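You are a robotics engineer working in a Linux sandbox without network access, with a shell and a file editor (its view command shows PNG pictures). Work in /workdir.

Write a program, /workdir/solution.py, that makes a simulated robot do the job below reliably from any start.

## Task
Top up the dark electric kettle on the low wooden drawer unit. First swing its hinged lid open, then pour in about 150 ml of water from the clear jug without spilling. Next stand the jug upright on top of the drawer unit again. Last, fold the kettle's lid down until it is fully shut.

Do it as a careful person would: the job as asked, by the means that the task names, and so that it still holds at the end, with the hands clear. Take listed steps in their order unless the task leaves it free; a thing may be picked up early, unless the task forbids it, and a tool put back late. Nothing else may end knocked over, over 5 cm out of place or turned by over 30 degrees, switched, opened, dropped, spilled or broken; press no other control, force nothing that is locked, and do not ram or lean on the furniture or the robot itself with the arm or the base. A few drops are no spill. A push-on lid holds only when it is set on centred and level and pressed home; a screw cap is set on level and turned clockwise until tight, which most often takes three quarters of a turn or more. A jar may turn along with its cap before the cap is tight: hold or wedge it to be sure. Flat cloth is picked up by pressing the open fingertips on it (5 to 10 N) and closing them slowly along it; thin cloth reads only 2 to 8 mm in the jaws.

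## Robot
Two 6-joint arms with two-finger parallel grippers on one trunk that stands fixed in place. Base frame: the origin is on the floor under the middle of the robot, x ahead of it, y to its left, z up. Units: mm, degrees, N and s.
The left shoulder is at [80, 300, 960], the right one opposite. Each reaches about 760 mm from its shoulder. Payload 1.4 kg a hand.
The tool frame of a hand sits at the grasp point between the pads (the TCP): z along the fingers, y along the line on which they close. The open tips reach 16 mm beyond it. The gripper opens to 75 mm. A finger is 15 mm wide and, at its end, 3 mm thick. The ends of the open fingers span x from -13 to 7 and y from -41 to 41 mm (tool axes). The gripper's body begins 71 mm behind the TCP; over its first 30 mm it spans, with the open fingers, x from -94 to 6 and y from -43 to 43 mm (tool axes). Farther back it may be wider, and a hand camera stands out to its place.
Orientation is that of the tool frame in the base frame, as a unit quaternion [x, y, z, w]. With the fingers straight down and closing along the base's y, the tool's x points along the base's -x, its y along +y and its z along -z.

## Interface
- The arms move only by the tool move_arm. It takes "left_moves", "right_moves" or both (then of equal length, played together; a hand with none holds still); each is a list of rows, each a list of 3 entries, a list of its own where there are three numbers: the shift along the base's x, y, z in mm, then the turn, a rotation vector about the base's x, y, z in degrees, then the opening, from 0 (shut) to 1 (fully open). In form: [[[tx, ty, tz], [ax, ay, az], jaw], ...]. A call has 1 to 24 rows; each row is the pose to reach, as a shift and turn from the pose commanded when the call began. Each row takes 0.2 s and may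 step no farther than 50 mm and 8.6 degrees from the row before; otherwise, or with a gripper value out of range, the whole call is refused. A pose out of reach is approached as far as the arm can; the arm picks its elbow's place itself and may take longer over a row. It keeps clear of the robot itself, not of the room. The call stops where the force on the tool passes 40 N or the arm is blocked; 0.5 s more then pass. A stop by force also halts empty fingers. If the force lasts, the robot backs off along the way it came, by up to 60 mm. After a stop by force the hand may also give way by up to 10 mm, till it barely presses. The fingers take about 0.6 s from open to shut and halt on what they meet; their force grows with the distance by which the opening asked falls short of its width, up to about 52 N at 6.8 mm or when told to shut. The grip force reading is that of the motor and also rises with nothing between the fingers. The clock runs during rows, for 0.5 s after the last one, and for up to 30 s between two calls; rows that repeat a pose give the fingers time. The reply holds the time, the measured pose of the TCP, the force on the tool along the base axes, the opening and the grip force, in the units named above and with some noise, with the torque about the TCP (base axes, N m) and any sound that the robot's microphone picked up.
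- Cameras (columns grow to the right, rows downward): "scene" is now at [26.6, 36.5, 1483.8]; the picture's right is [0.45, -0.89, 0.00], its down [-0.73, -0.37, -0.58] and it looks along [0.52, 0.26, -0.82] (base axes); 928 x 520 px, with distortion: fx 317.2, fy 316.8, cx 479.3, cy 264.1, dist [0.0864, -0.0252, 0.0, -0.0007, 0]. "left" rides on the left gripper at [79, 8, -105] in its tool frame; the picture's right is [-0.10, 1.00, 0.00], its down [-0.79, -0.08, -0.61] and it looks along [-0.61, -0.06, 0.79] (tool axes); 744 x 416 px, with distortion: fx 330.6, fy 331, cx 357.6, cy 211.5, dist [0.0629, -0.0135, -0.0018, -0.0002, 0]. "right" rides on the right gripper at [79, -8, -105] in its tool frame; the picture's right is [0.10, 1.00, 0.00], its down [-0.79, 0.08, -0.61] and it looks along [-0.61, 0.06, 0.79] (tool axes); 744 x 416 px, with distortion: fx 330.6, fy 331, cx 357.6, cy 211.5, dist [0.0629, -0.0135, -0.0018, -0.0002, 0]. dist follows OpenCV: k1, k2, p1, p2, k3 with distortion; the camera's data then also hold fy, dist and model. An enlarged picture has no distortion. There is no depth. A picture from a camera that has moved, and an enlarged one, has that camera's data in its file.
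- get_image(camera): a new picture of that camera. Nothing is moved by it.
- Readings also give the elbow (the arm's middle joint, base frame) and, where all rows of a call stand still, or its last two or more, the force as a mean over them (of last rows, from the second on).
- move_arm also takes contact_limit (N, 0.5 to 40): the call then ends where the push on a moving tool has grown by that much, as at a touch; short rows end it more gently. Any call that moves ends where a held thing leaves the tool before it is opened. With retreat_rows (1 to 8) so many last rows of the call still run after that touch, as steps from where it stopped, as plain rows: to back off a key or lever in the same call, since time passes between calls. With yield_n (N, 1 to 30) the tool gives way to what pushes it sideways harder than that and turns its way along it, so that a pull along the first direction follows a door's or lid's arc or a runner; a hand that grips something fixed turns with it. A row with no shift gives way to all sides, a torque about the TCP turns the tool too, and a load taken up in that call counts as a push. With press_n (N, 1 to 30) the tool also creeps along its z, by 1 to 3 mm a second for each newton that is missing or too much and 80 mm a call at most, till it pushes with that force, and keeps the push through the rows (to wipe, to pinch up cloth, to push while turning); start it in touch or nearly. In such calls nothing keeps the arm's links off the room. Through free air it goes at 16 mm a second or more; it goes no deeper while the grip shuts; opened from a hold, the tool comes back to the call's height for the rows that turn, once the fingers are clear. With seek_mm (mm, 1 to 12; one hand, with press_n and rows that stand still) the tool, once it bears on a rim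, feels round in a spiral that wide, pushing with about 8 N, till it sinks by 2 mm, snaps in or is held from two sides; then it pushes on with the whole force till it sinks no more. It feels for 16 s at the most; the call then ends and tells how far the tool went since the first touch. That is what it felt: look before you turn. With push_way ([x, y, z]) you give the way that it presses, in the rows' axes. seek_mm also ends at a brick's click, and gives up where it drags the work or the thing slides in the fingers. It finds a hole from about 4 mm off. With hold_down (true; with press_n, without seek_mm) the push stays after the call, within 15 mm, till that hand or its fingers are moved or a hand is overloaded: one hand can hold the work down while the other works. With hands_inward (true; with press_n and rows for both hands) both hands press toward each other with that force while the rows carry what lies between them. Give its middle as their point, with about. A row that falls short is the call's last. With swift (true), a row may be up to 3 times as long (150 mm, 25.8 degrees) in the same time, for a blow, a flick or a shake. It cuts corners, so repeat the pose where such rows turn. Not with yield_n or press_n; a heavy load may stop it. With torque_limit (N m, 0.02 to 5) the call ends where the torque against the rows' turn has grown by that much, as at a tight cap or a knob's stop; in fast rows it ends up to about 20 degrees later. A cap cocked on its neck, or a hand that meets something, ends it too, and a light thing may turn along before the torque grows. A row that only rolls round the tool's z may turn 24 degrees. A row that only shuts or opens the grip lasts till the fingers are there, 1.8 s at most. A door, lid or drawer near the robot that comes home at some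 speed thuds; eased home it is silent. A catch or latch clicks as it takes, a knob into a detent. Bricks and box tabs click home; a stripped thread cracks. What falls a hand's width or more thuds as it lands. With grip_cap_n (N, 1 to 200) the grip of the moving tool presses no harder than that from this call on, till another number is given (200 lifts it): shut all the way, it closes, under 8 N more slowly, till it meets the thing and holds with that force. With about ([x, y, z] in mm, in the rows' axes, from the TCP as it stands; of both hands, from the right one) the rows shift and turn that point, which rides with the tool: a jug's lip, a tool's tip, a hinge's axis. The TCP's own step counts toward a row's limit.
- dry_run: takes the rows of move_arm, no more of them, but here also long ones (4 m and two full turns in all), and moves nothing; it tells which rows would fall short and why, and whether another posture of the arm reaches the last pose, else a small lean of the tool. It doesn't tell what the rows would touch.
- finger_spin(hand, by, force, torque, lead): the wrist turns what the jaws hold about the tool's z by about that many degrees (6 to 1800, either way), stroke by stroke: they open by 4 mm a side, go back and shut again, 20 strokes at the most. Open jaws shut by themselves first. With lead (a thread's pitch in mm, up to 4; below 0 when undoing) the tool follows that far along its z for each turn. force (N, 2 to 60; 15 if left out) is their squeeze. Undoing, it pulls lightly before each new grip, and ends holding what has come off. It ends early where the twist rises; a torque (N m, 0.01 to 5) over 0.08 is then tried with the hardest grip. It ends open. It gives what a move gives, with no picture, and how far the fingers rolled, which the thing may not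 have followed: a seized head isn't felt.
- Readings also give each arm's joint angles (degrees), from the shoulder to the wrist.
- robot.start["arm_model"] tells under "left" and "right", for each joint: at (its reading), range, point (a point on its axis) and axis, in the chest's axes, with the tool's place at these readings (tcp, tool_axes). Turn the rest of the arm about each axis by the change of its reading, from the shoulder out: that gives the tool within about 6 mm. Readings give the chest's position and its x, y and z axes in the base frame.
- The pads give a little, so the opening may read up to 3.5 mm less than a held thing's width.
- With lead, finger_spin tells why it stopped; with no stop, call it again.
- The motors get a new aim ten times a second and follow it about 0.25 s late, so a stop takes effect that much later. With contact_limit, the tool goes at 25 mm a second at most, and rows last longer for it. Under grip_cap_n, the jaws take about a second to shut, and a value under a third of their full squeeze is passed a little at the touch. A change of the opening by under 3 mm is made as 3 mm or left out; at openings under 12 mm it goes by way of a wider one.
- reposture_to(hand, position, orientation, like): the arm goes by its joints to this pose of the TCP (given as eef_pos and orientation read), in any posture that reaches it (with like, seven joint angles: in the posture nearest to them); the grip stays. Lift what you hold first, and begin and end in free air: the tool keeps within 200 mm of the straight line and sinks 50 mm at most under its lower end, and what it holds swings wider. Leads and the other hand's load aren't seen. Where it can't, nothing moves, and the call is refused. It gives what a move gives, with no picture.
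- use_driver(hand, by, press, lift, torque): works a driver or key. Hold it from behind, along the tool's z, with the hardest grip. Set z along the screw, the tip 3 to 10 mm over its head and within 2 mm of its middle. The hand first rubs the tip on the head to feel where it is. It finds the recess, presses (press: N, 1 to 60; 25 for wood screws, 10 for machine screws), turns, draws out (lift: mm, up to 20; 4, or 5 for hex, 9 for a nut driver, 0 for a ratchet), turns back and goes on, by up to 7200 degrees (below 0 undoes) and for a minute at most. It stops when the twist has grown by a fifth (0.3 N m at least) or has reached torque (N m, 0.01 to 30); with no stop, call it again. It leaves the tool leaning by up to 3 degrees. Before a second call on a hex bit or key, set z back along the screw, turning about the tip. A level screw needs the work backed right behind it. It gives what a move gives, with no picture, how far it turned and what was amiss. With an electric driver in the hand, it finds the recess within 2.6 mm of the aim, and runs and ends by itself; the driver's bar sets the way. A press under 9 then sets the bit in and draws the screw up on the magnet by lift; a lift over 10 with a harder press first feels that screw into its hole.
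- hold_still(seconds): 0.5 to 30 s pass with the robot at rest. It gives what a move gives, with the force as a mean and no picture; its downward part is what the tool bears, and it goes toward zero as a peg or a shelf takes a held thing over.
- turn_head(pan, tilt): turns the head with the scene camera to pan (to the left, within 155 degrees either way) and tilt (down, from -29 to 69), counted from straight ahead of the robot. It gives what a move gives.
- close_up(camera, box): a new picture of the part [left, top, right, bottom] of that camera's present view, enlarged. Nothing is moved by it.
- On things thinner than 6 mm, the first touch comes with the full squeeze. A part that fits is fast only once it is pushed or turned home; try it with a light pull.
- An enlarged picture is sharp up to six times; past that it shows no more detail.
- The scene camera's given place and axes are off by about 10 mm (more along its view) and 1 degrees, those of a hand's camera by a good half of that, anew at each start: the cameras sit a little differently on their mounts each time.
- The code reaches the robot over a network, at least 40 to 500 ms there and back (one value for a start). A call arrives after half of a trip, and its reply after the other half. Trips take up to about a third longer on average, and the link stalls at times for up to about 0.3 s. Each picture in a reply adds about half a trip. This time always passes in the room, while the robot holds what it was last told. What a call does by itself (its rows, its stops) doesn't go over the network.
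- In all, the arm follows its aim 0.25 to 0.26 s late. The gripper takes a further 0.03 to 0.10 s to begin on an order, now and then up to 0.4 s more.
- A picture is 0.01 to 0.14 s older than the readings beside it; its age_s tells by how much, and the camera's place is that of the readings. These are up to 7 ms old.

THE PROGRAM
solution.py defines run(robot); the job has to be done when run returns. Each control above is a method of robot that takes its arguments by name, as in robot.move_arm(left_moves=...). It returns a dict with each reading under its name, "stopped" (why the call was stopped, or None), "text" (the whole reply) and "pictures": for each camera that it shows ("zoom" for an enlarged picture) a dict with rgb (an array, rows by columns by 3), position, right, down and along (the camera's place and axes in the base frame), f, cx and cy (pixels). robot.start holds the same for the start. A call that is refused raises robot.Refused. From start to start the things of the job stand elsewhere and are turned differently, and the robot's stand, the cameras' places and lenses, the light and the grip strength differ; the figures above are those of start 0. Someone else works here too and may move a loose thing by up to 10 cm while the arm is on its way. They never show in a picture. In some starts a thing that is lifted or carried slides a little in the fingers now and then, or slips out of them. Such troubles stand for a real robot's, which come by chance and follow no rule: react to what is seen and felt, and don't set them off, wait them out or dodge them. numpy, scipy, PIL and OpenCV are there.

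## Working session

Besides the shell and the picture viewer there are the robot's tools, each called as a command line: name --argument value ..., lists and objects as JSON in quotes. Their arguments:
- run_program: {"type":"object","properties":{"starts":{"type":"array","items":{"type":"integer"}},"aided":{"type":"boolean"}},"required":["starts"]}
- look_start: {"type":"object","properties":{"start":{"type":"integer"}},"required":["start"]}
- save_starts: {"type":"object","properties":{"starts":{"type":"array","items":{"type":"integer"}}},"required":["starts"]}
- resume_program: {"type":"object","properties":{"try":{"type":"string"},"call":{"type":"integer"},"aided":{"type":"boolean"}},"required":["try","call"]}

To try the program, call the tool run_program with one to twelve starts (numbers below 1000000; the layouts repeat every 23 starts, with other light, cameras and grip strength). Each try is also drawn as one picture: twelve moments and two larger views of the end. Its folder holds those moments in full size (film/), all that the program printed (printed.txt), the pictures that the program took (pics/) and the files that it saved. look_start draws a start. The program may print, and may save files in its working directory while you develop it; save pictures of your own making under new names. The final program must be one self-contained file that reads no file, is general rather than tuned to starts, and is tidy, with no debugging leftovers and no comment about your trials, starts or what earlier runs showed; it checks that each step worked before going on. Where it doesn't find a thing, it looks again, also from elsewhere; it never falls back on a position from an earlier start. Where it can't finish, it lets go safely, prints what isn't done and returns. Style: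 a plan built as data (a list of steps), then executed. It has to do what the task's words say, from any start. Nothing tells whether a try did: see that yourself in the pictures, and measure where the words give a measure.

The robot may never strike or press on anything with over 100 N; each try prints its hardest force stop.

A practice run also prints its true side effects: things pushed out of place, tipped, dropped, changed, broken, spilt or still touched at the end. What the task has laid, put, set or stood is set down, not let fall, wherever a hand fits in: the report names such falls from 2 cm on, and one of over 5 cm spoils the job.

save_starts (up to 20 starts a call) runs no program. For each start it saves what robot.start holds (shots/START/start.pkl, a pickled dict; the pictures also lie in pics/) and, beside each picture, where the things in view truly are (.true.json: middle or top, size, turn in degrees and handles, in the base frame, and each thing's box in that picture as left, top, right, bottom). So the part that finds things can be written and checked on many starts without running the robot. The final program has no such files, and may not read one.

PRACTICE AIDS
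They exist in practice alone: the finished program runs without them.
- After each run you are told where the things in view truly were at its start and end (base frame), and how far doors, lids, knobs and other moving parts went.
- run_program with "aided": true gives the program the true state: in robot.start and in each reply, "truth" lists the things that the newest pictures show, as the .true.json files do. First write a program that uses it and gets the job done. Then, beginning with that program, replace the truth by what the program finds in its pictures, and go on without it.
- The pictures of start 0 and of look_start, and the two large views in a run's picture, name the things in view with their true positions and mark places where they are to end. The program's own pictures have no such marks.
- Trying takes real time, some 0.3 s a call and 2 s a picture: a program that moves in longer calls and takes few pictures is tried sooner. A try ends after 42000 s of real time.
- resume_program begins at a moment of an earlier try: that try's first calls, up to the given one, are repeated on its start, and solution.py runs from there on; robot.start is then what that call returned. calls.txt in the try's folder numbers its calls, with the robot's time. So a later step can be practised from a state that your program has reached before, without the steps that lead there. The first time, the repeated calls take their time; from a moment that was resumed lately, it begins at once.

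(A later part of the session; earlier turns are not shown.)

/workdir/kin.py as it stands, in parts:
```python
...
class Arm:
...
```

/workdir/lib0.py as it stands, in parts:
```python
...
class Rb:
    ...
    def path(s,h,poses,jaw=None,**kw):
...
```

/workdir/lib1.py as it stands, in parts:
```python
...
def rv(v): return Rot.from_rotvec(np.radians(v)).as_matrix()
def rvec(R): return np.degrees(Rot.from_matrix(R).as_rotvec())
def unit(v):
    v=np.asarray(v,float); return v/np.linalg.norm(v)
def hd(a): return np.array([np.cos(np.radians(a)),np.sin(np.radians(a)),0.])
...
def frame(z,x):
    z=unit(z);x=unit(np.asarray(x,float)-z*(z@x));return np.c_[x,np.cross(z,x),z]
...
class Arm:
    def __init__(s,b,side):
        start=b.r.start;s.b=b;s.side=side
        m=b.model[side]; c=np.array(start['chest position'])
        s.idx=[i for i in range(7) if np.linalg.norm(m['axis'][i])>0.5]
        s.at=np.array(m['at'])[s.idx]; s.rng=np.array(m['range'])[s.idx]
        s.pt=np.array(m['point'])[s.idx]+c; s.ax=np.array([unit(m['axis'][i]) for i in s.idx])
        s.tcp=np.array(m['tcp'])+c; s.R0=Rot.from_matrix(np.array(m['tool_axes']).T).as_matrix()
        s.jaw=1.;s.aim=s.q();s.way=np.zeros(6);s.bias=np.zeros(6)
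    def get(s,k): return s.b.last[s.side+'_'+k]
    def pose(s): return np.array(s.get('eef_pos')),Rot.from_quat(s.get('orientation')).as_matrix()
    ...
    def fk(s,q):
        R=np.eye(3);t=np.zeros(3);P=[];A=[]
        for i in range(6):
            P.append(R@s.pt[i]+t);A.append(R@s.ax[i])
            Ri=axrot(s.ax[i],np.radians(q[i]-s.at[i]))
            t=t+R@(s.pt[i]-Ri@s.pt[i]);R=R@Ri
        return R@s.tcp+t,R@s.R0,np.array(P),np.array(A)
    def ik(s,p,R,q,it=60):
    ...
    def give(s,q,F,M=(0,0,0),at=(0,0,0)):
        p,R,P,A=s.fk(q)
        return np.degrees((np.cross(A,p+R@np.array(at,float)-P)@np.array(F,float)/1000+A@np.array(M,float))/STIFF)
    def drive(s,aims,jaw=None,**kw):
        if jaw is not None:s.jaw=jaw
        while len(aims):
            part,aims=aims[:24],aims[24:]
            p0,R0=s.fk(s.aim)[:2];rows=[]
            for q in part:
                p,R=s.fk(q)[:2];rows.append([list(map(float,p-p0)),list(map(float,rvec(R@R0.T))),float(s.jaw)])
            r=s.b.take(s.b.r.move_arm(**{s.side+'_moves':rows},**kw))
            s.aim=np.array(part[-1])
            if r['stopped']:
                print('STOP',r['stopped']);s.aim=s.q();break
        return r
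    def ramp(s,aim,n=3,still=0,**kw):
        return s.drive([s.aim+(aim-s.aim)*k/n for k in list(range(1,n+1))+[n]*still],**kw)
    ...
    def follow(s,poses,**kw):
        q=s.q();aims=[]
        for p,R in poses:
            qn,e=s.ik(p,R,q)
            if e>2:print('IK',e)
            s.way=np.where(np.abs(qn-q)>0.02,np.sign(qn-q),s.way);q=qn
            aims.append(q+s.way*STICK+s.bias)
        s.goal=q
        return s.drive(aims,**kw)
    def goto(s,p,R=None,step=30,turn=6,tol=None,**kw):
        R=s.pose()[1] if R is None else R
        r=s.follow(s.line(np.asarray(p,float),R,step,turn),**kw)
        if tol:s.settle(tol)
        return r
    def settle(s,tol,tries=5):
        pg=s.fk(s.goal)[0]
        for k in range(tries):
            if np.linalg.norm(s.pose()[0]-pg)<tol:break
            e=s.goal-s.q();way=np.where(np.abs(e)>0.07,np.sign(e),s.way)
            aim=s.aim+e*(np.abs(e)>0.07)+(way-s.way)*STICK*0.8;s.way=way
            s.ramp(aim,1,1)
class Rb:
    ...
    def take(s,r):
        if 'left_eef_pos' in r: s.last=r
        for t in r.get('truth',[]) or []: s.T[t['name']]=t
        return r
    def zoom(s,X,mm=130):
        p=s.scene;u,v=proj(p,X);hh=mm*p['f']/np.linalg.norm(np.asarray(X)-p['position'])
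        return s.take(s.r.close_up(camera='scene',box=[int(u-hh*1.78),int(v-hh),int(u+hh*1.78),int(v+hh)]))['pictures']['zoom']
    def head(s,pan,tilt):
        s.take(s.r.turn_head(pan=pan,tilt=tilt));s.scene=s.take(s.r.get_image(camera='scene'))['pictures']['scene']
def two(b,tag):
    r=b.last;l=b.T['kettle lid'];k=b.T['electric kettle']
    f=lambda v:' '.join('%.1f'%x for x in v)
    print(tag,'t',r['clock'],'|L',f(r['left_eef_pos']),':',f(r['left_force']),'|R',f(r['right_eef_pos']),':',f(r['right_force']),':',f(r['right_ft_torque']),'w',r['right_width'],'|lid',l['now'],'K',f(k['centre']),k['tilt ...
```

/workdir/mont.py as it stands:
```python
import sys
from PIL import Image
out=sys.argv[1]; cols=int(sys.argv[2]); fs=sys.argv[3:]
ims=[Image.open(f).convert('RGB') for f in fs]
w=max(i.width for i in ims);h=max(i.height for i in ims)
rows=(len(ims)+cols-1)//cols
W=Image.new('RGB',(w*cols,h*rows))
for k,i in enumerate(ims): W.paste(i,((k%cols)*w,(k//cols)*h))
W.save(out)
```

View /tmp/m.png

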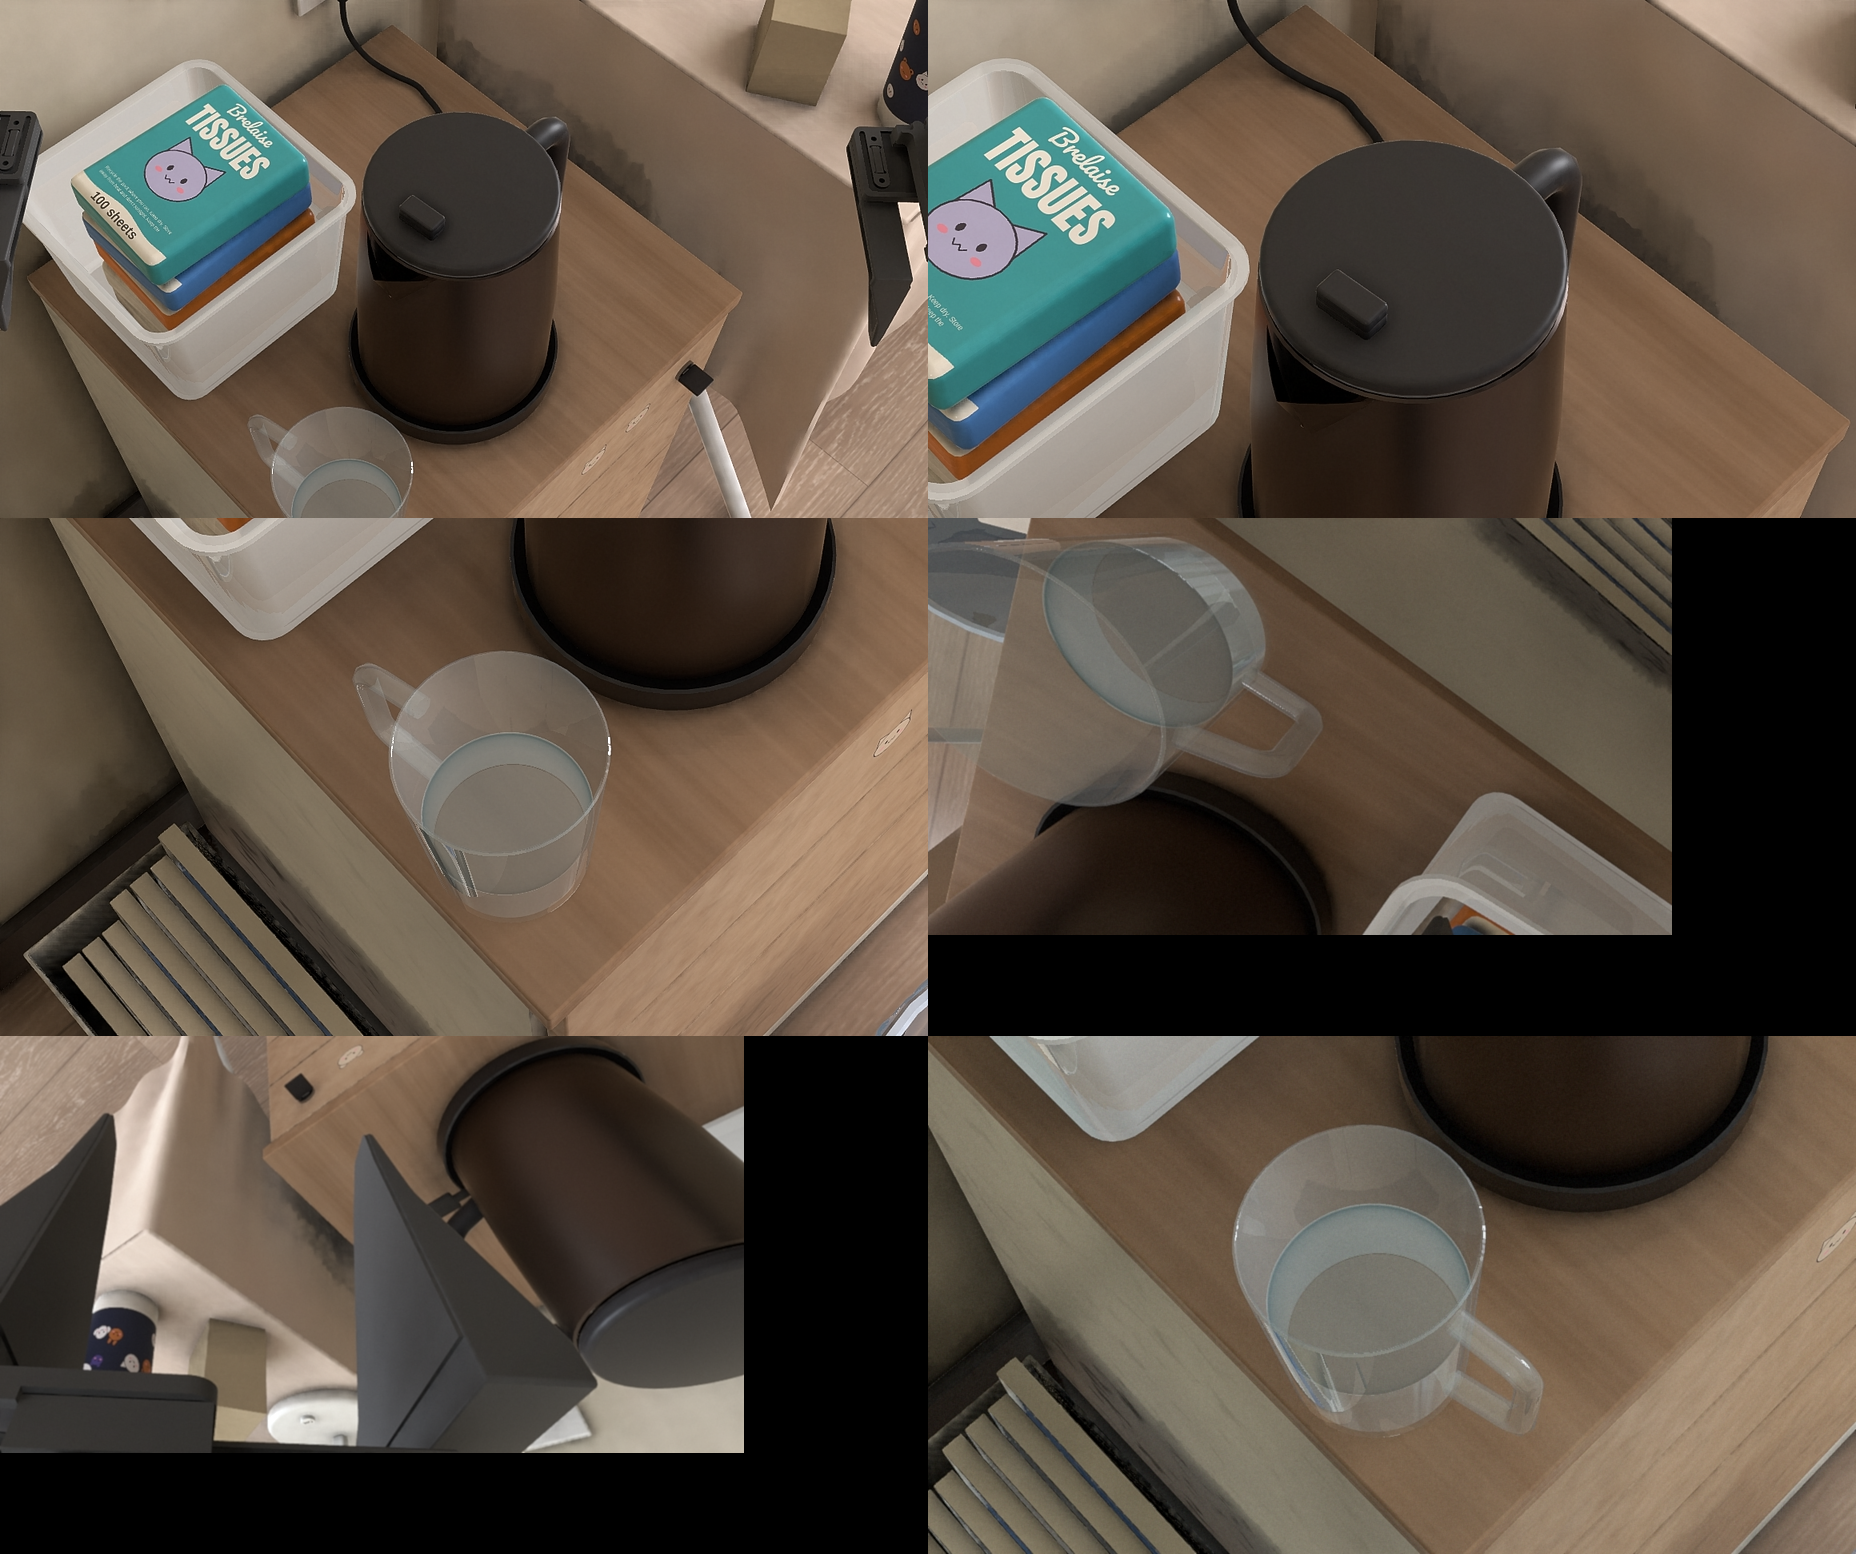

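```bash
cd /workdir && python3 - <<'EOF'
s=open('lib1.py').read()
s=s.replace("""        if jaw is not None:s.jaw=jaw
        while len(aims):""","""        if jaw is not None:s.jaw=jaw
        fine=[];prev=s.aim
        for q in aims:
            (pa,Ra),(pb,Rb_)=s.fk(prev)[:2],s.fk(q)[:2]
            n=int(np.ceil(max(1,np.linalg.norm(pb-pa)/40,np.linalg.norm(rvec(Rb_@Ra.T))/7.5)))
            fine+=[prev+(q-prev)*k/n for k in range(1,n+1)];prev=q
        aims=fine
        while len(aims):""")
s=s.replace("""            aims.append(q+s.way*STICK+s.bias)""","""            aims.append(q+s.way*STICK+s.bias+s.give(q,Z*s.load,at=s.com))""")
s=s.replace("s.bias=np.zeros(6)","s.bias=np.zeros(6);s.load=0;s.com=np.zeros(3)")
s+='''
def openlid(b):
    L=b.T['kettle lid'];kn=np.array(L['handles'][0]);pv=np.array(L['pivot']);ax=unit(L['axis']);c=np.array(L['centre'])
    d=np.cross(ax,Z);l,r=b.L,b.R
    th=np.radians(65)
    R=frame(-Z*np.cos(th)+d*np.sin(th),-Z)
    tip=np.array([7,0,16.])
    sp=c-d*81-ax*4;sp[2]=822
    p=sp-R@tip
    lh,rh=l.pose(),r.pose()
    l.goto(l.pose()[0]+[-40,0,50]);l.goto(p+Z*40-d*20,R,jaw=0);l.goto(p+Z*10,R,tol=1)
    be=np.radians(25)
    Rr=frame(ax*np.cos(be)-Z*np.sin(be),-Z)
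    pk=kn+Z*(16*np.sin(be)+7*np.cos(be)-5)
    r.goto(pk-ax*70+Z*25,Rr,jaw=0.4);r.goto(pk+Z*6,Rr,step=15,tol=1)
    r.goto(pk-Z*6,Rr,step=4)
    r.ramp(r.aim,1,1,jaw=0)
    l.goto(p-Z*4,R,step=4)
    ql=l.q();a0=l.aim.copy()
    l.ramp(a0+l.give(ql,-Z*18,at=tip),10)
    qr=r.q();p0,R0=r.pose()
    def ang():
        u=p0-pv;v=r.pose()[0]-pv;return np.degrees(np.arctan2(np.cross(u,v)@ax,u@v-(u@ax)*(v@ax)))
    for F in range(4,22,1):
        r.ramp(qr+r.give(qr,Z*F,ax*min(1.1,F*0.12),at=(0,0,8)),2,0)
        if b.T['kettle lid']['now']>2 or b.T['electric kettle']['tilt']>5:break
    two(b,'pop %d'%F)
    def arc(a): return pv+rv(ax*a)@(p0-pv),rv(ax*a)@R0
    a=ang()+3
    r.ramp(r.ik(*arc(a),r.q())[0],5,grip_cap_n=25)
    l.ramp(a0,8)
    l.goto(p+Z*10-d*50,R)
    r.follow([arc(x) for x in np.linspace(ang(),87,18)[1:]]);two(b,'open %.1f'%(ang()))
    r.ramp(r.aim,1,2,jaw=0.5)
    p,R=r.pose();r.goto(p-R[:,2]*70);r.goto(rh[0]+[0,0,40],rh[1]);two(b,'clear')
    l.goto(lh[0],lh[1],jaw=1)
def look(b,cam): return b.take(b.r.get_image(camera=cam))['pictures'][cam]
def jl(b,tag):
    r=b.last;j=b.T['water jug'];f=lambda v:' '.join('%.1f'%x for x in v)
    p,R=b.L.pose()
    print(tag,'t',r['clock'],'|L',f(p),'z',f(R[:,2]*100),'F',f(r['left_force']),'w',r['left_width'],r['left_grip_force'],'|J',f(j['centre']),'tilt',j['tilt'],'yaw',j['yaw'],{k:v for k,v in j.items() if k not in('name','centre','size','yaw','tilt','foot_top_z','box')},*[x for x in r['text'].split('\\n') if not x.startswith(('left','right','chest','head','clock'))])
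'''
open('lib2.py','w').write(s)
EOF
cat > e8.py <<'EOF'
def run(robot):
    b=Rb(robot);b.head(0,55);l=b.L
    J=b.T['water jug'];h=hd(J['yaw']);c=np.array(J['centre'])-22*h;c[2]=600
    b.zoom(c+Z*60,100)
    R=frame(-Z,-h);p=c+h*84+Z*72
    l.goto(np.r_[p[:2],850],R,jaw=0.7);look(b,'left')
    l.goto(np.r_[p[:2],790],R,tol=1);look(b,'left')
    l.goto(np.r_[p[:2],750],R,tol=1);look(b,'left')
    l.goto(p,R,step=15,tol=1);look(b,'left');jl(b,'at')
    l.ramp(l.aim,1,4,jaw=0);jl(b,'grip');look(b,'left');b.zoom(c+Z*60,100)
    l.goto(p+Z*60,R,step=6);jl(b,'lift');print(l.goal-l.q(),l.give(l.q(),Z,at=(84,0,30)))
    l.settle(1);jl(b,'settled');print(l.aim-l.q());look(b,'left');b.zoom(c+Z*120,100)
    b.take(robot.hold_still(seconds=10));jl(b,'10s')
    l.load=5;l.com=np.array([84,0,30])
    for t in (20,40,0):
        l.goto(p+Z*120,rv(np.cross(Z,-h)*t)@R,step=10,turn=3,tol=1);jl(b,'tilt %d'%t);look(b,'left');b.zoom(b.T['water jug']['centre'],100)
    l.goto(p+Z*10,R,step=10,tol=1);jl(b,'low')
    l.load=0
    l.goto(p,R,step=2);jl(b,'down')
    l.ramp(l.aim,1,4,jaw=0.7);l.goto(p+Z*150,R);jl(b,'end')
EOF
cat lib2.py e8.py > solution.py
```

```text
(no output)
```

run_program --starts '[0]' --aided true

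```text
start 0: the program ran to its end; ended at 74 s after 63 calls; force stops 1, the hardest at 42 N; side effects: clear tub was pushed out of place; picture: runs/014_start0/film.png
truly, at the start (base frame, mm): kettle lid middle [533.0, -17.0, 830.0], turned to -0.0 degrees (shut 0.0, open 85.0); water jug middle [382.0, 80.0, 660.0], turned 54.0 degrees; electric kettle middle [551.0, -32.0, 719.0], turned -40.0 degrees; pedestal top top [607.0, 49.0, 600.0], turned -45.0 degrees; tissue pack middle [590.0, 187.0, 761.0], turned -137.0 degrees; tissue pack middle [590.0, 187.0, 726.0], turned -133.0 degrees; tissue pack middle [590.0, 187.0, 691.0], turned -137.0 degrees; tissue pack middle [590.0, 187.0, 656.0], turned -133.0 degrees; cup lid middle [700.0, -403.0, 894.0], turned -135.0 degrees; clear tub middle [598.0, 202.0, 670.0], turned -135.0 degrees; takeaway cup middle [700.0, -403.0, 805.0], turned -135.0 degrees; tissue pack middle [590.0, 187.0, 621.0], turned -137.0 degrees; small card box middle [757.0, -304.0, 767.0], turned -105.0 degrees; pedestal key middle [550.0, -234.0, 538.0], turned -135.0 degrees; pedestal lock middle [565.0, -222.0, 538.0], turned to 90.0 degrees (shut 0.0, open 90.0); kettle switch middle [617.0, -88.0, 639.0], turned to 0.0 degrees (shut 0.0, open 14.0)
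truly, at the end (base frame, mm): kettle lid middle [533.0, -17.0, 830.0], turned to -0.0 degrees (shut 0.0, open 85.0); water jug middle [364.0, 83.0, 660.0], turned 76.0 degrees; electric kettle middle [551.0, -32.0, 719.0], turned -40.0 degrees; tissue pack middle [638.0, 174.0, 761.0], turned -134.0 degrees; tissue pack middle [638.0, 174.0, 726.0], turned -130.0 degrees; tissue pack middle [638.0, 174.0, 691.0], turned -134.0 degrees; kettle base middle [534.0, -18.0, 611.0], turned -40.0 degrees; clear tub middle [653.0, 186.0, 670.0], turned -131.0 degrees; cup lid middle [700.0, -403.0, 894.0], turned -135.0 degrees; takeaway cup middle [700.0, -403.0, 805.0], turned -135.0 degrees; kettle switch middle [617.0, -88.0, 639.0], turned to 0.0 degrees (shut 0.0, open 14.0); pedestal top drawer middle [553.0, -5.0, 488.0], slid to 0.0 (shut 0.0, open 330.0); small card box middle [757.0, -304.0, 767.0], turned -105.0 degrees; pedestal key middle [550.0, -234.0, 538.0], turned -135.0 degrees; pedestal lock middle [565.0, -222.0, 538.0], turned to 90.0 degrees (shut 0.0, open 90.0); kettle base cord middle [777.0, 14.0, 615.0]
truly, parts that move: kettle lid turns from 0 (shut) to 85 (open) degrees: -0 at the start, -0 to -0 on the way, -0 at the end; pedestal lock turns from 0 (shut) to 90 (open) degrees: 90 at the start, 90 to 90 on the way, 90 at the end; kettle switch turns from 0 (shut) to 14 (open) degrees: 0 at the start, 0 to 0 on the way, 0 at the end; pedestal top drawer slides from 0 (shut) to 330 (open) mm: 0 at the start, 0 to 0 on the way, 0 at the end; pedestal middle drawer slides from 0 (shut) to 330 (open) mm: 0 at the start, 0 to 0 on the way, 0 at the end
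STOP stopped in row 2 (left hand): the force on the tool passed its limit at 42 N (the readings are from after the stop); the commanded pose is now the measured one
at t 15.6 |L 440.7 122.4 687.9 z 7.4 -1.8 -99.7 F -7.1 1.7 22.6 w 52.5 0.1 |J 383.0 80.0 660.0 tilt 0 yaw 53.0 {} stops so far: 1, the hardest at 42 N
grip t 17.7 |L 451.4 117.9 685.2 z 11.5 -2.5 -99.3 F -3.9 -0.1 18.5 w 0.0 40.3 |J 390.0 74.0 660.0 tilt 0 yaw 42.0 {} stops so far: 1, the hardest at 42 N
lift t 20.8 |L 416.4 131.7 721.6 z -0.1 0.2 -100.0 F 6.1 -3.6 -3.7 w 0.0 40.2 |J 376.0 77.0 660.0 tilt 0 yaw 54.0 {} stops so far: 1, the hardest at 42 N
[ 0.1 -1.1 -0.8  1.9 -0.1 -0.2] [ 0.  -0.2 -0.1  0.2 -0.7 -0. ]
settled t 25.8 |L 415.8 129.3 731.3 z -1.2 0.1 -100.0 F -2.3 1.1 2.3 w 0.0 40.3 |J 376.0 77.0 660.0 tilt 0 yaw 54.0 {} stops so far: 1, the hardest at 42 N
[-0.  -0.5 -0.2  1.5  0.1 -0.3]
10s t 36.6 |L 415.9 129.3 731.3 z -1.2 0.1 -100.0 F -2.3 1.8 2.0 w 0.0 39.8 |J 376.0 77.0 660.0 tilt 0 yaw 54.0 {} stops so far: 1, the hardest at 42 N
tilt 20 t 43.6 |L 417.9 130.3 792.5 z 19.9 28.1 -93.9 F -0.3 1.7 -2.4 w 0.0 40.2 |J 376.0 77.0 660.0 tilt 0 yaw 54.0 {} stops so far: 1, the hardest at 42 N
tilt 40 t 50.9 |L 416.5 131.8 791.9 z 37.1 52.4 -76.7 F 0.0 0.2 -0.6 w 0.0 39.8 |J 376.0 77.0 660.0 tilt 0 yaw 54.0 {} stops so far: 1, the hardest at 42 N
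tilt 0 t 59.6 |L 415.8 129.9 790.9 z -0.4 -0.2 -100.0 F 2.1 0.0 -1.4 w 0.0 40.3 |J 376.0 77.0 660.0 tilt 0 yaw 54.0 {} stops so far: 1, the hardest at 42 N
low t 67.7 |L 417.0 131.9 682.3 z -0.4 -0.0 -100.0 F -0.8 -0.6 -2.3 w 0.0 40.0 |J 373.0 79.0 660.0 tilt 0 yaw 62.0 {} stops so far: 1, the hardest at 42 N
down t 69.5 |L 417.7 128.9 666.8 z 0.2 -0.4 -100.0 F -6.7 2.6 6.0 w 0.0 39.7 |J 372.0 80.0 660.0 tilt 0 yaw 64.0 {} stops so far: 1, the hardest at 42 N
end t 73.8 |L 416.1 131.1 812.2 z -0.8 -0.2 -100.0 F -4.2 0.5 -2.0 w 52.5 0.0 |J 364.0 83.0 660.0 tilt 0 yaw 76.0 {} stops so far: 1, the hardest at 42 N
```

```bash
cd /workdir && ls runs/014_start0/pics | grep png; python3 mont.py /tmp/m.png 2 $(ls runs/014_start0/pics/*.png | sed -n 6,11p)
```

```text
000_left.png
000_right.png
000_scene.png
002_scene.png
003_zoom.png
005_left.png
007_left.png
012_left.png
020_left.png
023_left.png
024_zoom.png
032_left.png
033_zoom.png
043_left.png
044_zoom.png
052_left.png
053_zoom.png
061_left.png
063_zoom.png
```

View /tmp/m.png

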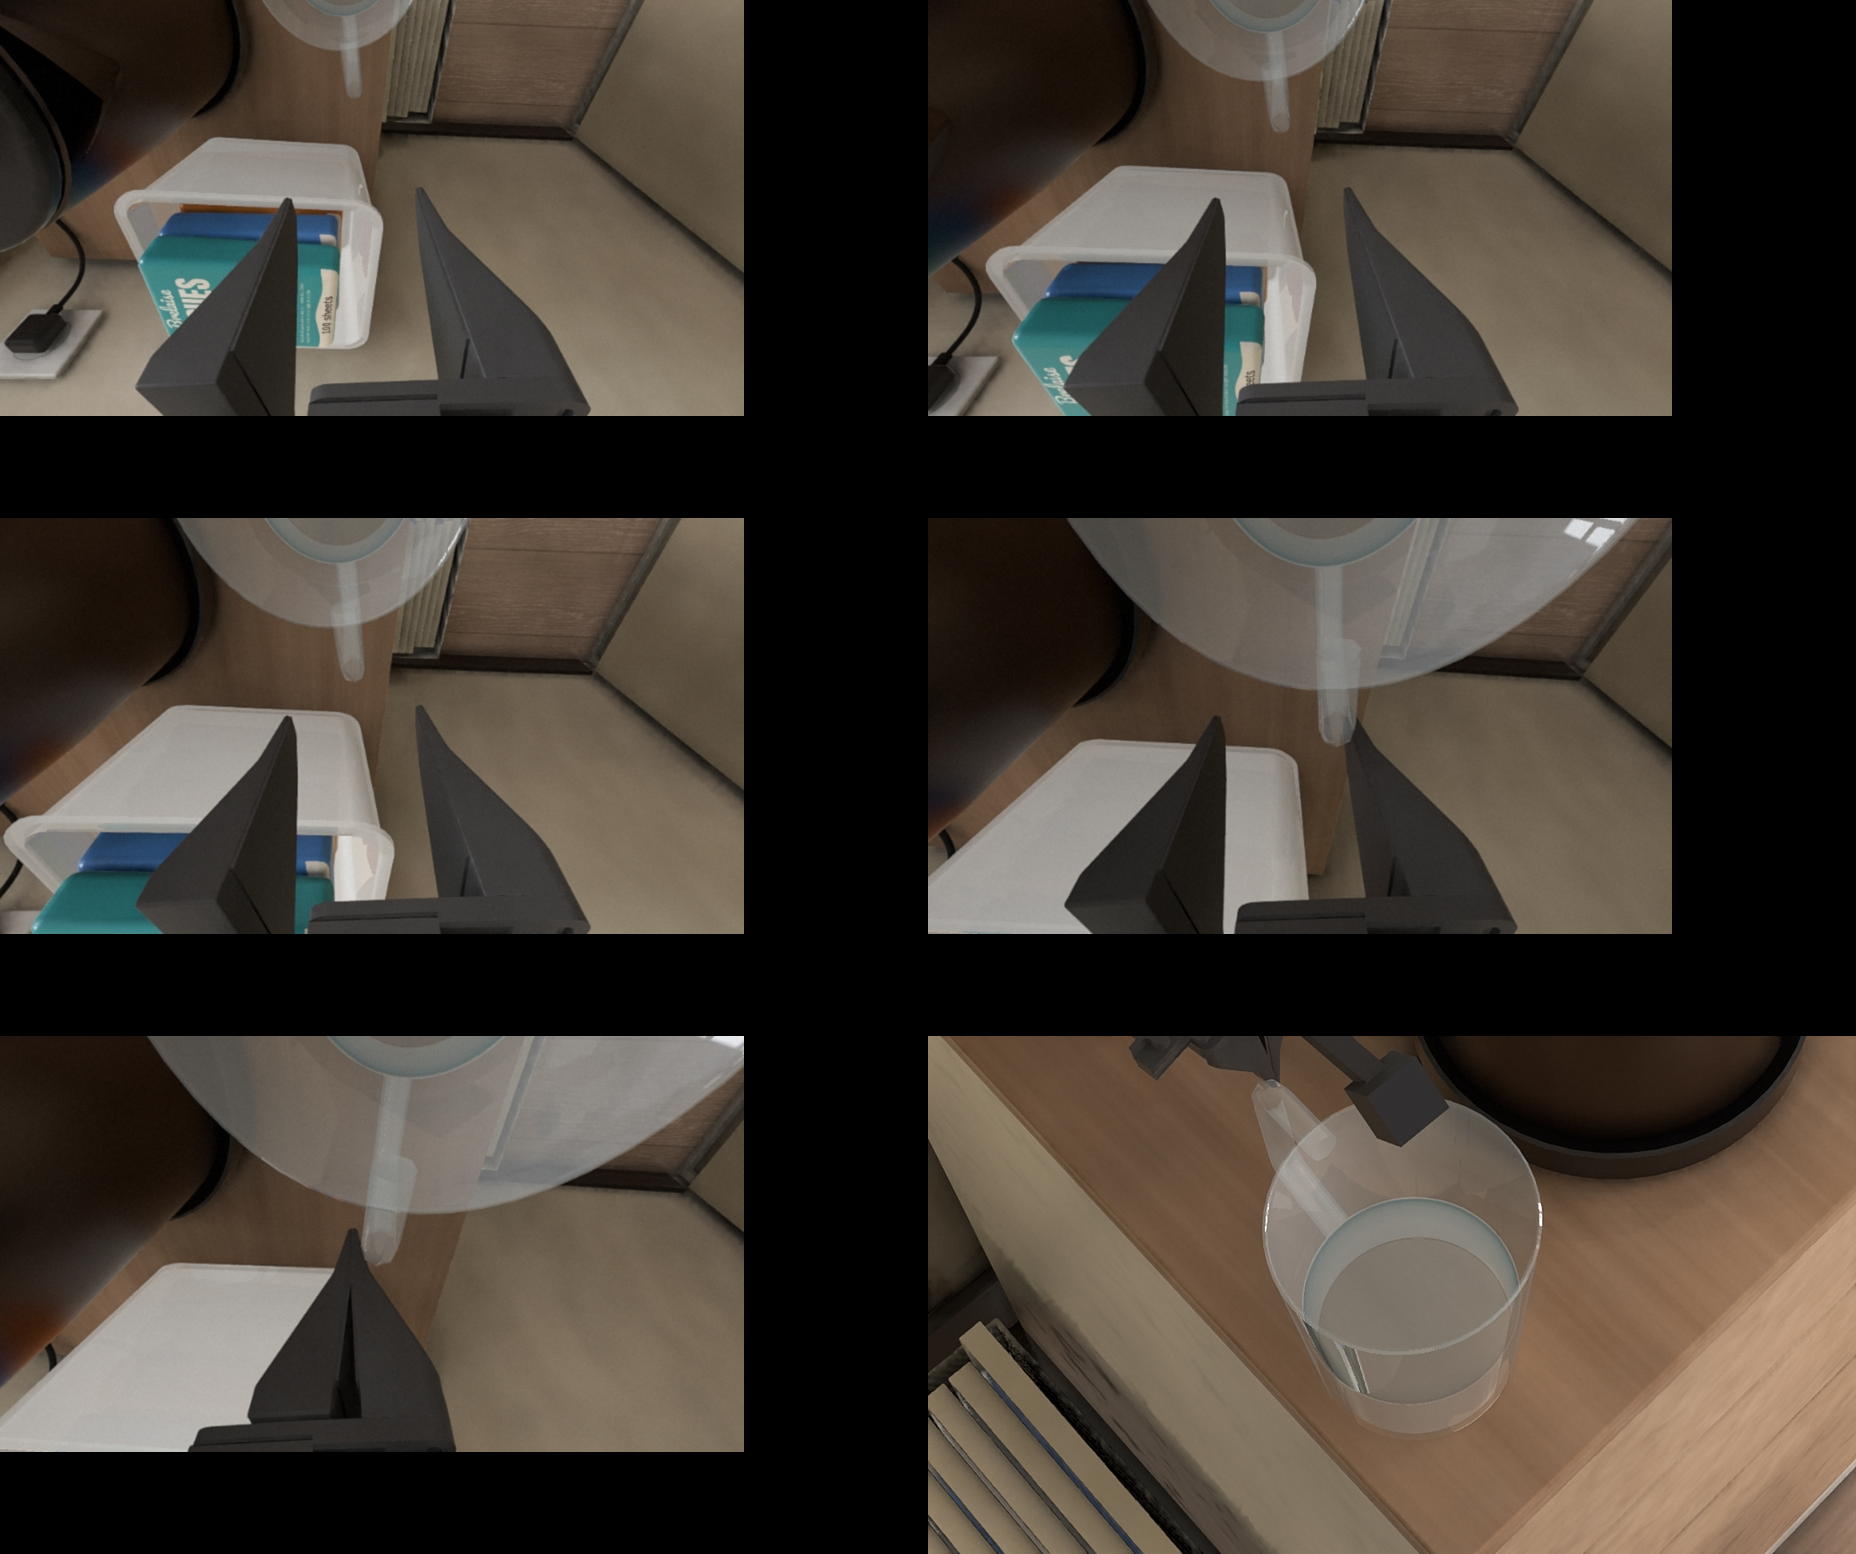

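```bash
cd /workdir && cat > /tmp/t1.py <<'EOF'
import sys;sys.path.insert(0,'/workdir')
from kin import *
import json
np.set_printoptions(precision=0,suppress=True,linewidth=200)
st=pickle.load(open('shots/0/start.pkl','rb'));A=Arm(st,'left')
p,R,P,AX=A.fk(A.at)
for i in range(6):print(i,(P[i]-p)@R,np.round(AX[i]@R*100))
def grip(ch,lean):
    pr=np.array([1,0,0.]);t=np.array([0,ch,0.]);w=unit([np.sin(np.radians(5)),0,1])
    l=np.radians(lean);Rt=frame(-(w*np.cos(l)-t*np.sin(l)),t)
    return pr*48-18*w+3*t,Rt
for lean in (0,20,35):
  print('lean',lean)
  for s in (0,1,12,16,20,7):
    T={t['name']:t for c in('scene','left','right') for t in json.load(open(f'shots/{s}/pics/000_{c}.true.json'))['things']}
    J=T['water jug'];h=J['yaw'];c=np.array(J['centre'])-22*hd(h);c[2]=720;K=np.array(T['kettle lid']['centre'])
    ch=-1 if h>0 else 1
    gp,gR=grip(ch,lean);pa=h-40*ch
    Rj=rv([0,0,pa]);q,e=A.ik(c+Rj@gp,Rj@gR);out=[q,round(e)]
    q,e=A.ik(c+Rj@gp+Z*200,Rj@gR,q);out+=[q,round(e)]
    for th in (35,55,80):
        R0=rv([0,0,50 if ch<0 else 230]);u=-R0[:,0];Rj=rv(np.cross(Z,u)*th)@R0
        L=K-u*25-hd(-40)*10;L[2]=840+45*np.tan(np.radians(85-th));cc=L+48*Rj[:,0]
        q,e=A.ik(cc+Rj@gp,Rj@gR,q);out+=[q,round(e)]
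    print(s,ch,*out)
EOF
python3 /tmp/t1.py
```

```text
0 [338.  -1. -35.] [  1.   1. 100.]
1 [318.  -1. -76.] [  1. 100.  -1.]
2 [ 198.   -2. -312.] [  1. 100.  -1.]
3 [ -44.   -0. -240.] [  1. 100.  -1.]
4 [ -83.    0. -166.] [-100.    1.   -0.]
5 [ -44.    0. -131.] [  -0.    0. -100.]
lean 0
0 -1 [  35.   40.  124.   12.   86. -118.] 83 [  35.   12.  110.   55.   86. -118.] 83 [  32.   58.   38.   80.  120. -118.] 255 [  38.   57.   48.   73.  140. -118.] 231 [  45.   75.   26.   88.  163. -118.] 184
1 1 [ 25.  49. 103.  23.  92. 116.] 0 [ 25.  27.  89.  60.  92. 116.] 0 [ 33.  74.   7.  88.  67. 118.] 221 [ 27.  77.   7.  88.  48. 118.] 213 [ 21.  83.   7.  88.  27. 118.] 211
12 -1 [ 20.  40. 127.  12.  85. 118.] 284 [ 20.  10. 113.  56.  85. 118.] 284 [ 29.  67.  17.  87. 121. 118.] 167 [ 36.  57.  41.  76. 140. 118.] 199 [ 44.  65.  38.  88. 165. 118.] 263
16 1 [ 40.  40. 124.  12.  94. 118.] 63 [ 40.  12. 110.  55.  94. 118.] 63 [ 37.  67.  17.  88.  66. 118.] 229 [ 30.  68.  24.  87.  46. 118.] 214 [ 23.  75.  24.  84.  25. 118.] 210
20 1 [ 22.  51.  99.  25.  93. 118.] 16 [ 22.  30.  85.  61.  93. 118.] 16 [ 33.  65.  25.  81.  67. 118.] 220 [ 27.  69.  25.  81.  48. 118.] 212 [ 21.  75.  25.  82.  27. 118.] 211
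7 -1 [ 19.  42. 122.  16.  85. 118.] 252 [ 19.  14. 108.  58.  85. 118.] 252 [ 24.  65.  22.  81. 120. 118.] 151 [ 31.  60.  38.  71. 139. 118.] 170 [ 38.  58.  53.  62. 165. 118.] 199
lean 20
0 -1 [  42.   42.  138.  -17.  101. -118.] 61 [  42.    2.  128.   33.  101. -118.] 61 [  30.   35.   87.   31.  114. -118.] 297 [  37.   37.   96.   15.  134. -118.] 316 [  44.   48.  103.  -21.  158. -118.] 387
1 1 [ 18.  50. 111.   7.  73. 110.] 0 [ 18.  23. 101.  44.  73. 110.] 0 [ 31.  52.  55.  55.  59. 118.] 228 [ 26.  58.  51.  57.  38. 118.] 228 [ 20.  88.   2.  88.  14. 118.] 208
12 -1 [ 24.  44. 144. -28.  93. 118.] 297 [ 24.  -2. 135.  27.  93. 118.] 297 [ 27.  38.  77.  37. 112. 118.] 134 [ 34.  37.  87.  21. 133. 118.] 115 [ 42.  41.  97. -10. 157. 118.] 46
16 1 [ 32.  42. 137. -15.  77. 118.] 39 [ 32.   3. 126.  34.  77. 118.] 39 [ 36.  36.  84.  40.  60. 118.] 245 [ 29.  40.  84.  37.  39. 118.] 247 [ 23.  50.  81.  37.  14. 118.] 249
20 1 [ 15.  51. 110.   6.  74. 117.] 0 [ 15.  24. 100.  43.  74. 117.] 0 [ 31.  52.  55.  55.  59. 118.] 228 [ 26.  58.  51.  57.  38. 118.] 228 [ 20.  88.   2.  88.  14. 118.] 208
7 -1 [ 20.  44. 140. -25.  89. 118.] 262 [ 20.   1. 132.  27.  89. 118.] 262 [ 21.  42.  70.  38. 110. 118.] 116 [ 28.  39.  84.  18. 129. 118.] 93 [ 36.  42.  97. -19. 152. 118.] 17
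lean 35
0 -1 [  47.   50.  143.  -40.  114. -118.] 53 [  47.    0.  139.   14.  114. -118.] 53 [  28.   31.  106.    1.  106. -118.] 322 [  34.   36.  113.  -19.  124. -118.] 362 [  41.   53.  112.  -54.  144. -118.] 451
1 1 [ 13.  55. 112.  -2.  57. 106.] 0 [ 13.  24. 108.  34.  57. 106.] 0 [ 32.  40.  86.  18.  61. 118.] 262 [ 27.  45.  87.  10.  42. 118.] 296 [ 21.  57.  88. -17.  21. 118.] 386
12 -1 [ 27.  57. 149. -61. 100. 118.] 302 [ 27.  -5. 150.   1. 100. 118.] 302 [ 24.  32.  96.   9. 104. 118.] 110 [ 30.  32. 104.  -8. 122. 118.] 72 [ 38.  38. 112. -40. 141. 114.] 0
16 1 [ 26.  49. 141. -34.  63. 118.] 29 [ 26.   2. 136.  17.  63. 118.] 29 [ 37.  29. 106.   7.  64. 118.] 277 [ 31.  34. 109.  -4.  44. 118.] 312 [ 24.  49. 109. -35.  23. 118.] 403
20 1 [ 10.  55. 113.  -6.  59. 114.] 0 [ 10.  23. 109.  30.  59. 114.] 0 [ 32.  40.  86.  18.  61. 118.] 262 [ 27.  45.  87.  10.  42. 118.] 296 [ 21.  57.  88. -17.  21. 118.] 386
7 -1 [ 22.  56. 147. -58.  93. 118.] 267 [ 22.  -2. 147.  -0.  93. 118.] 267 [ 18.  36.  89.  11. 100. 118.] 95 [ 24.  35. 100.  -9. 117. 118.] 56 [ 32.  39. 110. -42. 134. 111.] 0
```

```bash
cd /workdir && cat > /tmp/t1.py <<'EOF'
import sys;sys.path.insert(0,'/workdir')
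from kin import *
import json
np.set_printoptions(precision=0,suppress=True,linewidth=200)
st=pickle.load(open('shots/0/start.pkl','rb'));A=Arm(st,'left')
def grip(ch,lean):
    pr=np.array([1,0,0.]);t=np.array([0,ch,0.]);w=unit([np.sin(np.radians(5)),0,1])
    l=np.radians(lean);Rt=frame(-(w*np.cos(l)+t*np.sin(l)),t)
    return pr*48-18*w+3*t,Rt
for lean in (15,25,35):
  print('lean',lean)
  for s in (0,1,12,15,16,20,7):
    T={t['name']:t for c in('scene','left','right') for t in json.load(open(f'shots/{s}/pics/000_{c}.true.json'))['things']}
    J=T['water jug'];h=J['yaw'];c=np.array(J['centre'])-22*hd(h);c[2]=720;K=np.array(T['kettle lid']['centre'])
    ch=1 if h>0 else -1
    gp,gR=grip(ch,lean);pa=h+38*ch
    Rj=rv([0,0,pa]);q,e=A.ik(c+Rj@gp,Rj@gR);out=[q,round(e)]
    q,e=A.ik(c+Rj@gp+Z*200,Rj@gR,q);out+=[q,round(e)]
    for th in (35,55,80):
        R0=rv([0,0,50 if ch>0 else 230]);u=-R0[:,0];Rj=rv(np.cross(Z,u)*th)@R0
        L=K-u*25-hd(-40)*10;L[2]=840+45*np.tan(np.radians(85-th));cc=L+48*Rj[:,0]
        q,e=A.ik(cc+Rj@gp,Rj@gR,q);out+=[q,round(e)]
    print(s,ch,*out)
EOF
python3 /tmp/t1.py
```

```text
lean 15
0 1 [ 30.  42. 119.   4.  94.  32.] 0 [ 30.  15. 105.  45.  94.  32.] 0 [ 31.  68.  17.  72. 116. -19.] 27 [ 38.  69.  22.  63. 137. -21.] 7 [ 45.  66.  45.  33. 162. -33.] 0
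1 -1 [ 30.  50. 101.  17.  80. -56.] 0 [ 30.  29.  85.  53.  80. -56.] 0 [32. 65. 25. 71. 59.  2.] 75 [27. 69. 25. 70. 39.  3.] 77 [21. 76. 25. 63. 14. 10.] 79
12 1 [ 22.  45. 112.   7.  90.  18.] 0 [22. 20. 98. 46. 90. 18.] 0 [ 31.  72.   8.  77. 116. -19.] 27 [ 38.  78.   4.  73. 137. -21.] 7 [ 45. 118.   2.  88. 163. -28.] 342
15 1 [ 37.  42. 118.   4.  93.  30.] 0 [ 37.  16. 103.  45.  93.  30.] 0 [ 31.  72.   8.  77. 116. -19.] 27 [ 38.  78.   4.  72. 137. -21.] 7 [ 45. 118.   2.  88. 163. -28.] 342
16 -1 [ 45.  41. 120.   4.  85. -37.] 0 [ 45.  15. 105.  45.  85. -37.] 0 [36. 68. 17. 78. 60.  5.] 29 [30. 72. 17. 78. 39.  4.] 28 [23. 79. 17. 77. 14.  2.] 34
20 -1 [ 26.  52.  96.  19.  82. -51.] 0 [ 26.  32.  80.  54.  82. -51.] 0 [32. 68. 20. 75. 60.  1.] 79 [27. 72. 20. 75. 39.  2.] 82 [21. 78. 20. 73. 15.  3.] 90
7 1 [ 21.  46. 109.   9.  87.  10.] 0 [21. 23. 94. 47. 87. 10.] 0 [ 26.  75.   4.  76. 114. -24.] 35 [ 32.  79.   3.  68. 134. -27.] 8 [ 40. 118.   2.  88. 160. -41.] 376
lean 25
0 1 [ 33.  39. 129. -11. 100.  34.] 0 [ 33.   8. 114.  34. 100.  34.] 0 [ 30.  57.  38.  53. 112. -23.] 0 [ 37.  52.  58.  33. 132. -30.] 0 [ 45.  53.  74.  -3. 155. -52.] 0
1 -1 [ 27.  48. 107.   8.  71. -58.] 0 [ 27.  24.  93.  46.  71. -58.] 0 [32. 76.  3. 74. 60.  7.] 39 [26. 80.  3. 71. 39. 12.] 40 [20. 87.  3. 56. 15. 28.] 37
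12 1 [ 24.  41. 123. -10.  93.  19.] 0 [ 24.  13. 110.  33.  93.  19.] 0 [ 30.  57.  38.  53. 112. -23.] 0 [ 37.  52.  58.  33. 132. -30.] 0 [ 45.  53.  74.  -3. 155. -52.] 0
15 1 [ 39.  39. 128. -11.  99.  31.] 0 [ 39.   9. 114.  33.  99.  31.] 0 [ 30.  57.  38.  53. 112. -23.] 0 [ 37.  52.  58.  33. 132. -30.] 0 [ 45.  53.  74.  -3. 155. -52.] 0
16 -1 [ 41.  39. 129. -10.  78. -39.] 0 [ 41.   8. 114.  35.  78. -39.] 0 [36. 57. 37. 60. 61. 10.] 0 [29. 59. 41. 53. 41. 14.] 0 [22. 65. 45. 39. 16. 25.] 0
20 -1 [ 23.  49. 104.   8.  73. -52.] 0 [ 23.  27.  90.  45.  73. -52.] 0 [32. 76.  2. 74. 60.  7.] 38 [26. 80.  2. 71. 39. 12.] 39 [20. 88.  2. 55. 15. 29.] 35
7 1 [ 21.  43. 121.  -9.  89.  11.] 0 [ 21.  15. 107.  33.  89.  11.] 0 [ 25.  69.  15.  62. 109. -28.] 0 [ 32.  53.  55.  30. 129. -35.] 0 [ 39.  53.  75. -10. 150. -58.] 0
lean 35
0 1 [ 36.  39. 137. -27. 107.  35.] 0 [ 36.   3. 124.  22. 107.  35.] 0 [ 29.  44.  66.  29. 107. -27.] 0 [ 36.  42.  78.  11. 126. -37.] 0 [ 44.  47.  89. -24. 146. -62.] 0
1 -1 [ 23.  47. 112.  -0.  61. -60.] 0 [ 23.  21. 100.  38.  61. -60.] 0 [32. 69. 18. 57. 61. 12.] 2 [26. 75. 14. 54. 42. 20.] 0 [ 20. 118.   2.  88.  19.  41.] 395
12 1 [ 25.  41. 133. -28.  98.  20.] 0 [ 25.   6. 121.  19.  98.  20.] 0 [ 29.  44.  66.  29. 107. -27.] 0 [ 36.  42.  78.  11. 126. -37.] 0 [ 44.  47.  89. -24. 146. -62.] 0
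15 1 [ 42.  39. 136. -27. 106.  32.] 0 [ 42.   3. 123.  21. 106.  32.] 0 [ 29.  44.  66.  29. 107. -27.] 0 [ 36.  42.  78.  11. 126. -37.] 0 [ 44.  47.  89. -24. 146. -62.] 0
16 -1 [ 38.  39. 136. -24.  70. -40.] 0 [ 38.   3. 123.  24.  70. -40.] 0 [37. 42. 67. 33. 64. 15.] 0 [30. 45. 71. 24. 44. 24.] 0 [22. 52. 76. -3. 22. 48.] 0
20 -1 [ 19.  48. 110.  -3.  64. -53.] 0 [ 19.  23.  98.  35.  64. -53.] 0 [32. 69. 18. 57. 61. 12.] 2 [26. 75. 14. 54. 42. 20.] 0 [ 20. 118.   2.  88.  19.  41.] 395
7 1 [ 22.  41. 131. -27.  92.  11.] 0 [ 22.   8. 119.  18.  92.  11.] 0 [ 24.  48.  59.  31. 104. -31.] 0 [ 31.  44.  75.   9. 122. -42.] 0 [ 38.  48.  89. -27. 141. -66.] 0
```

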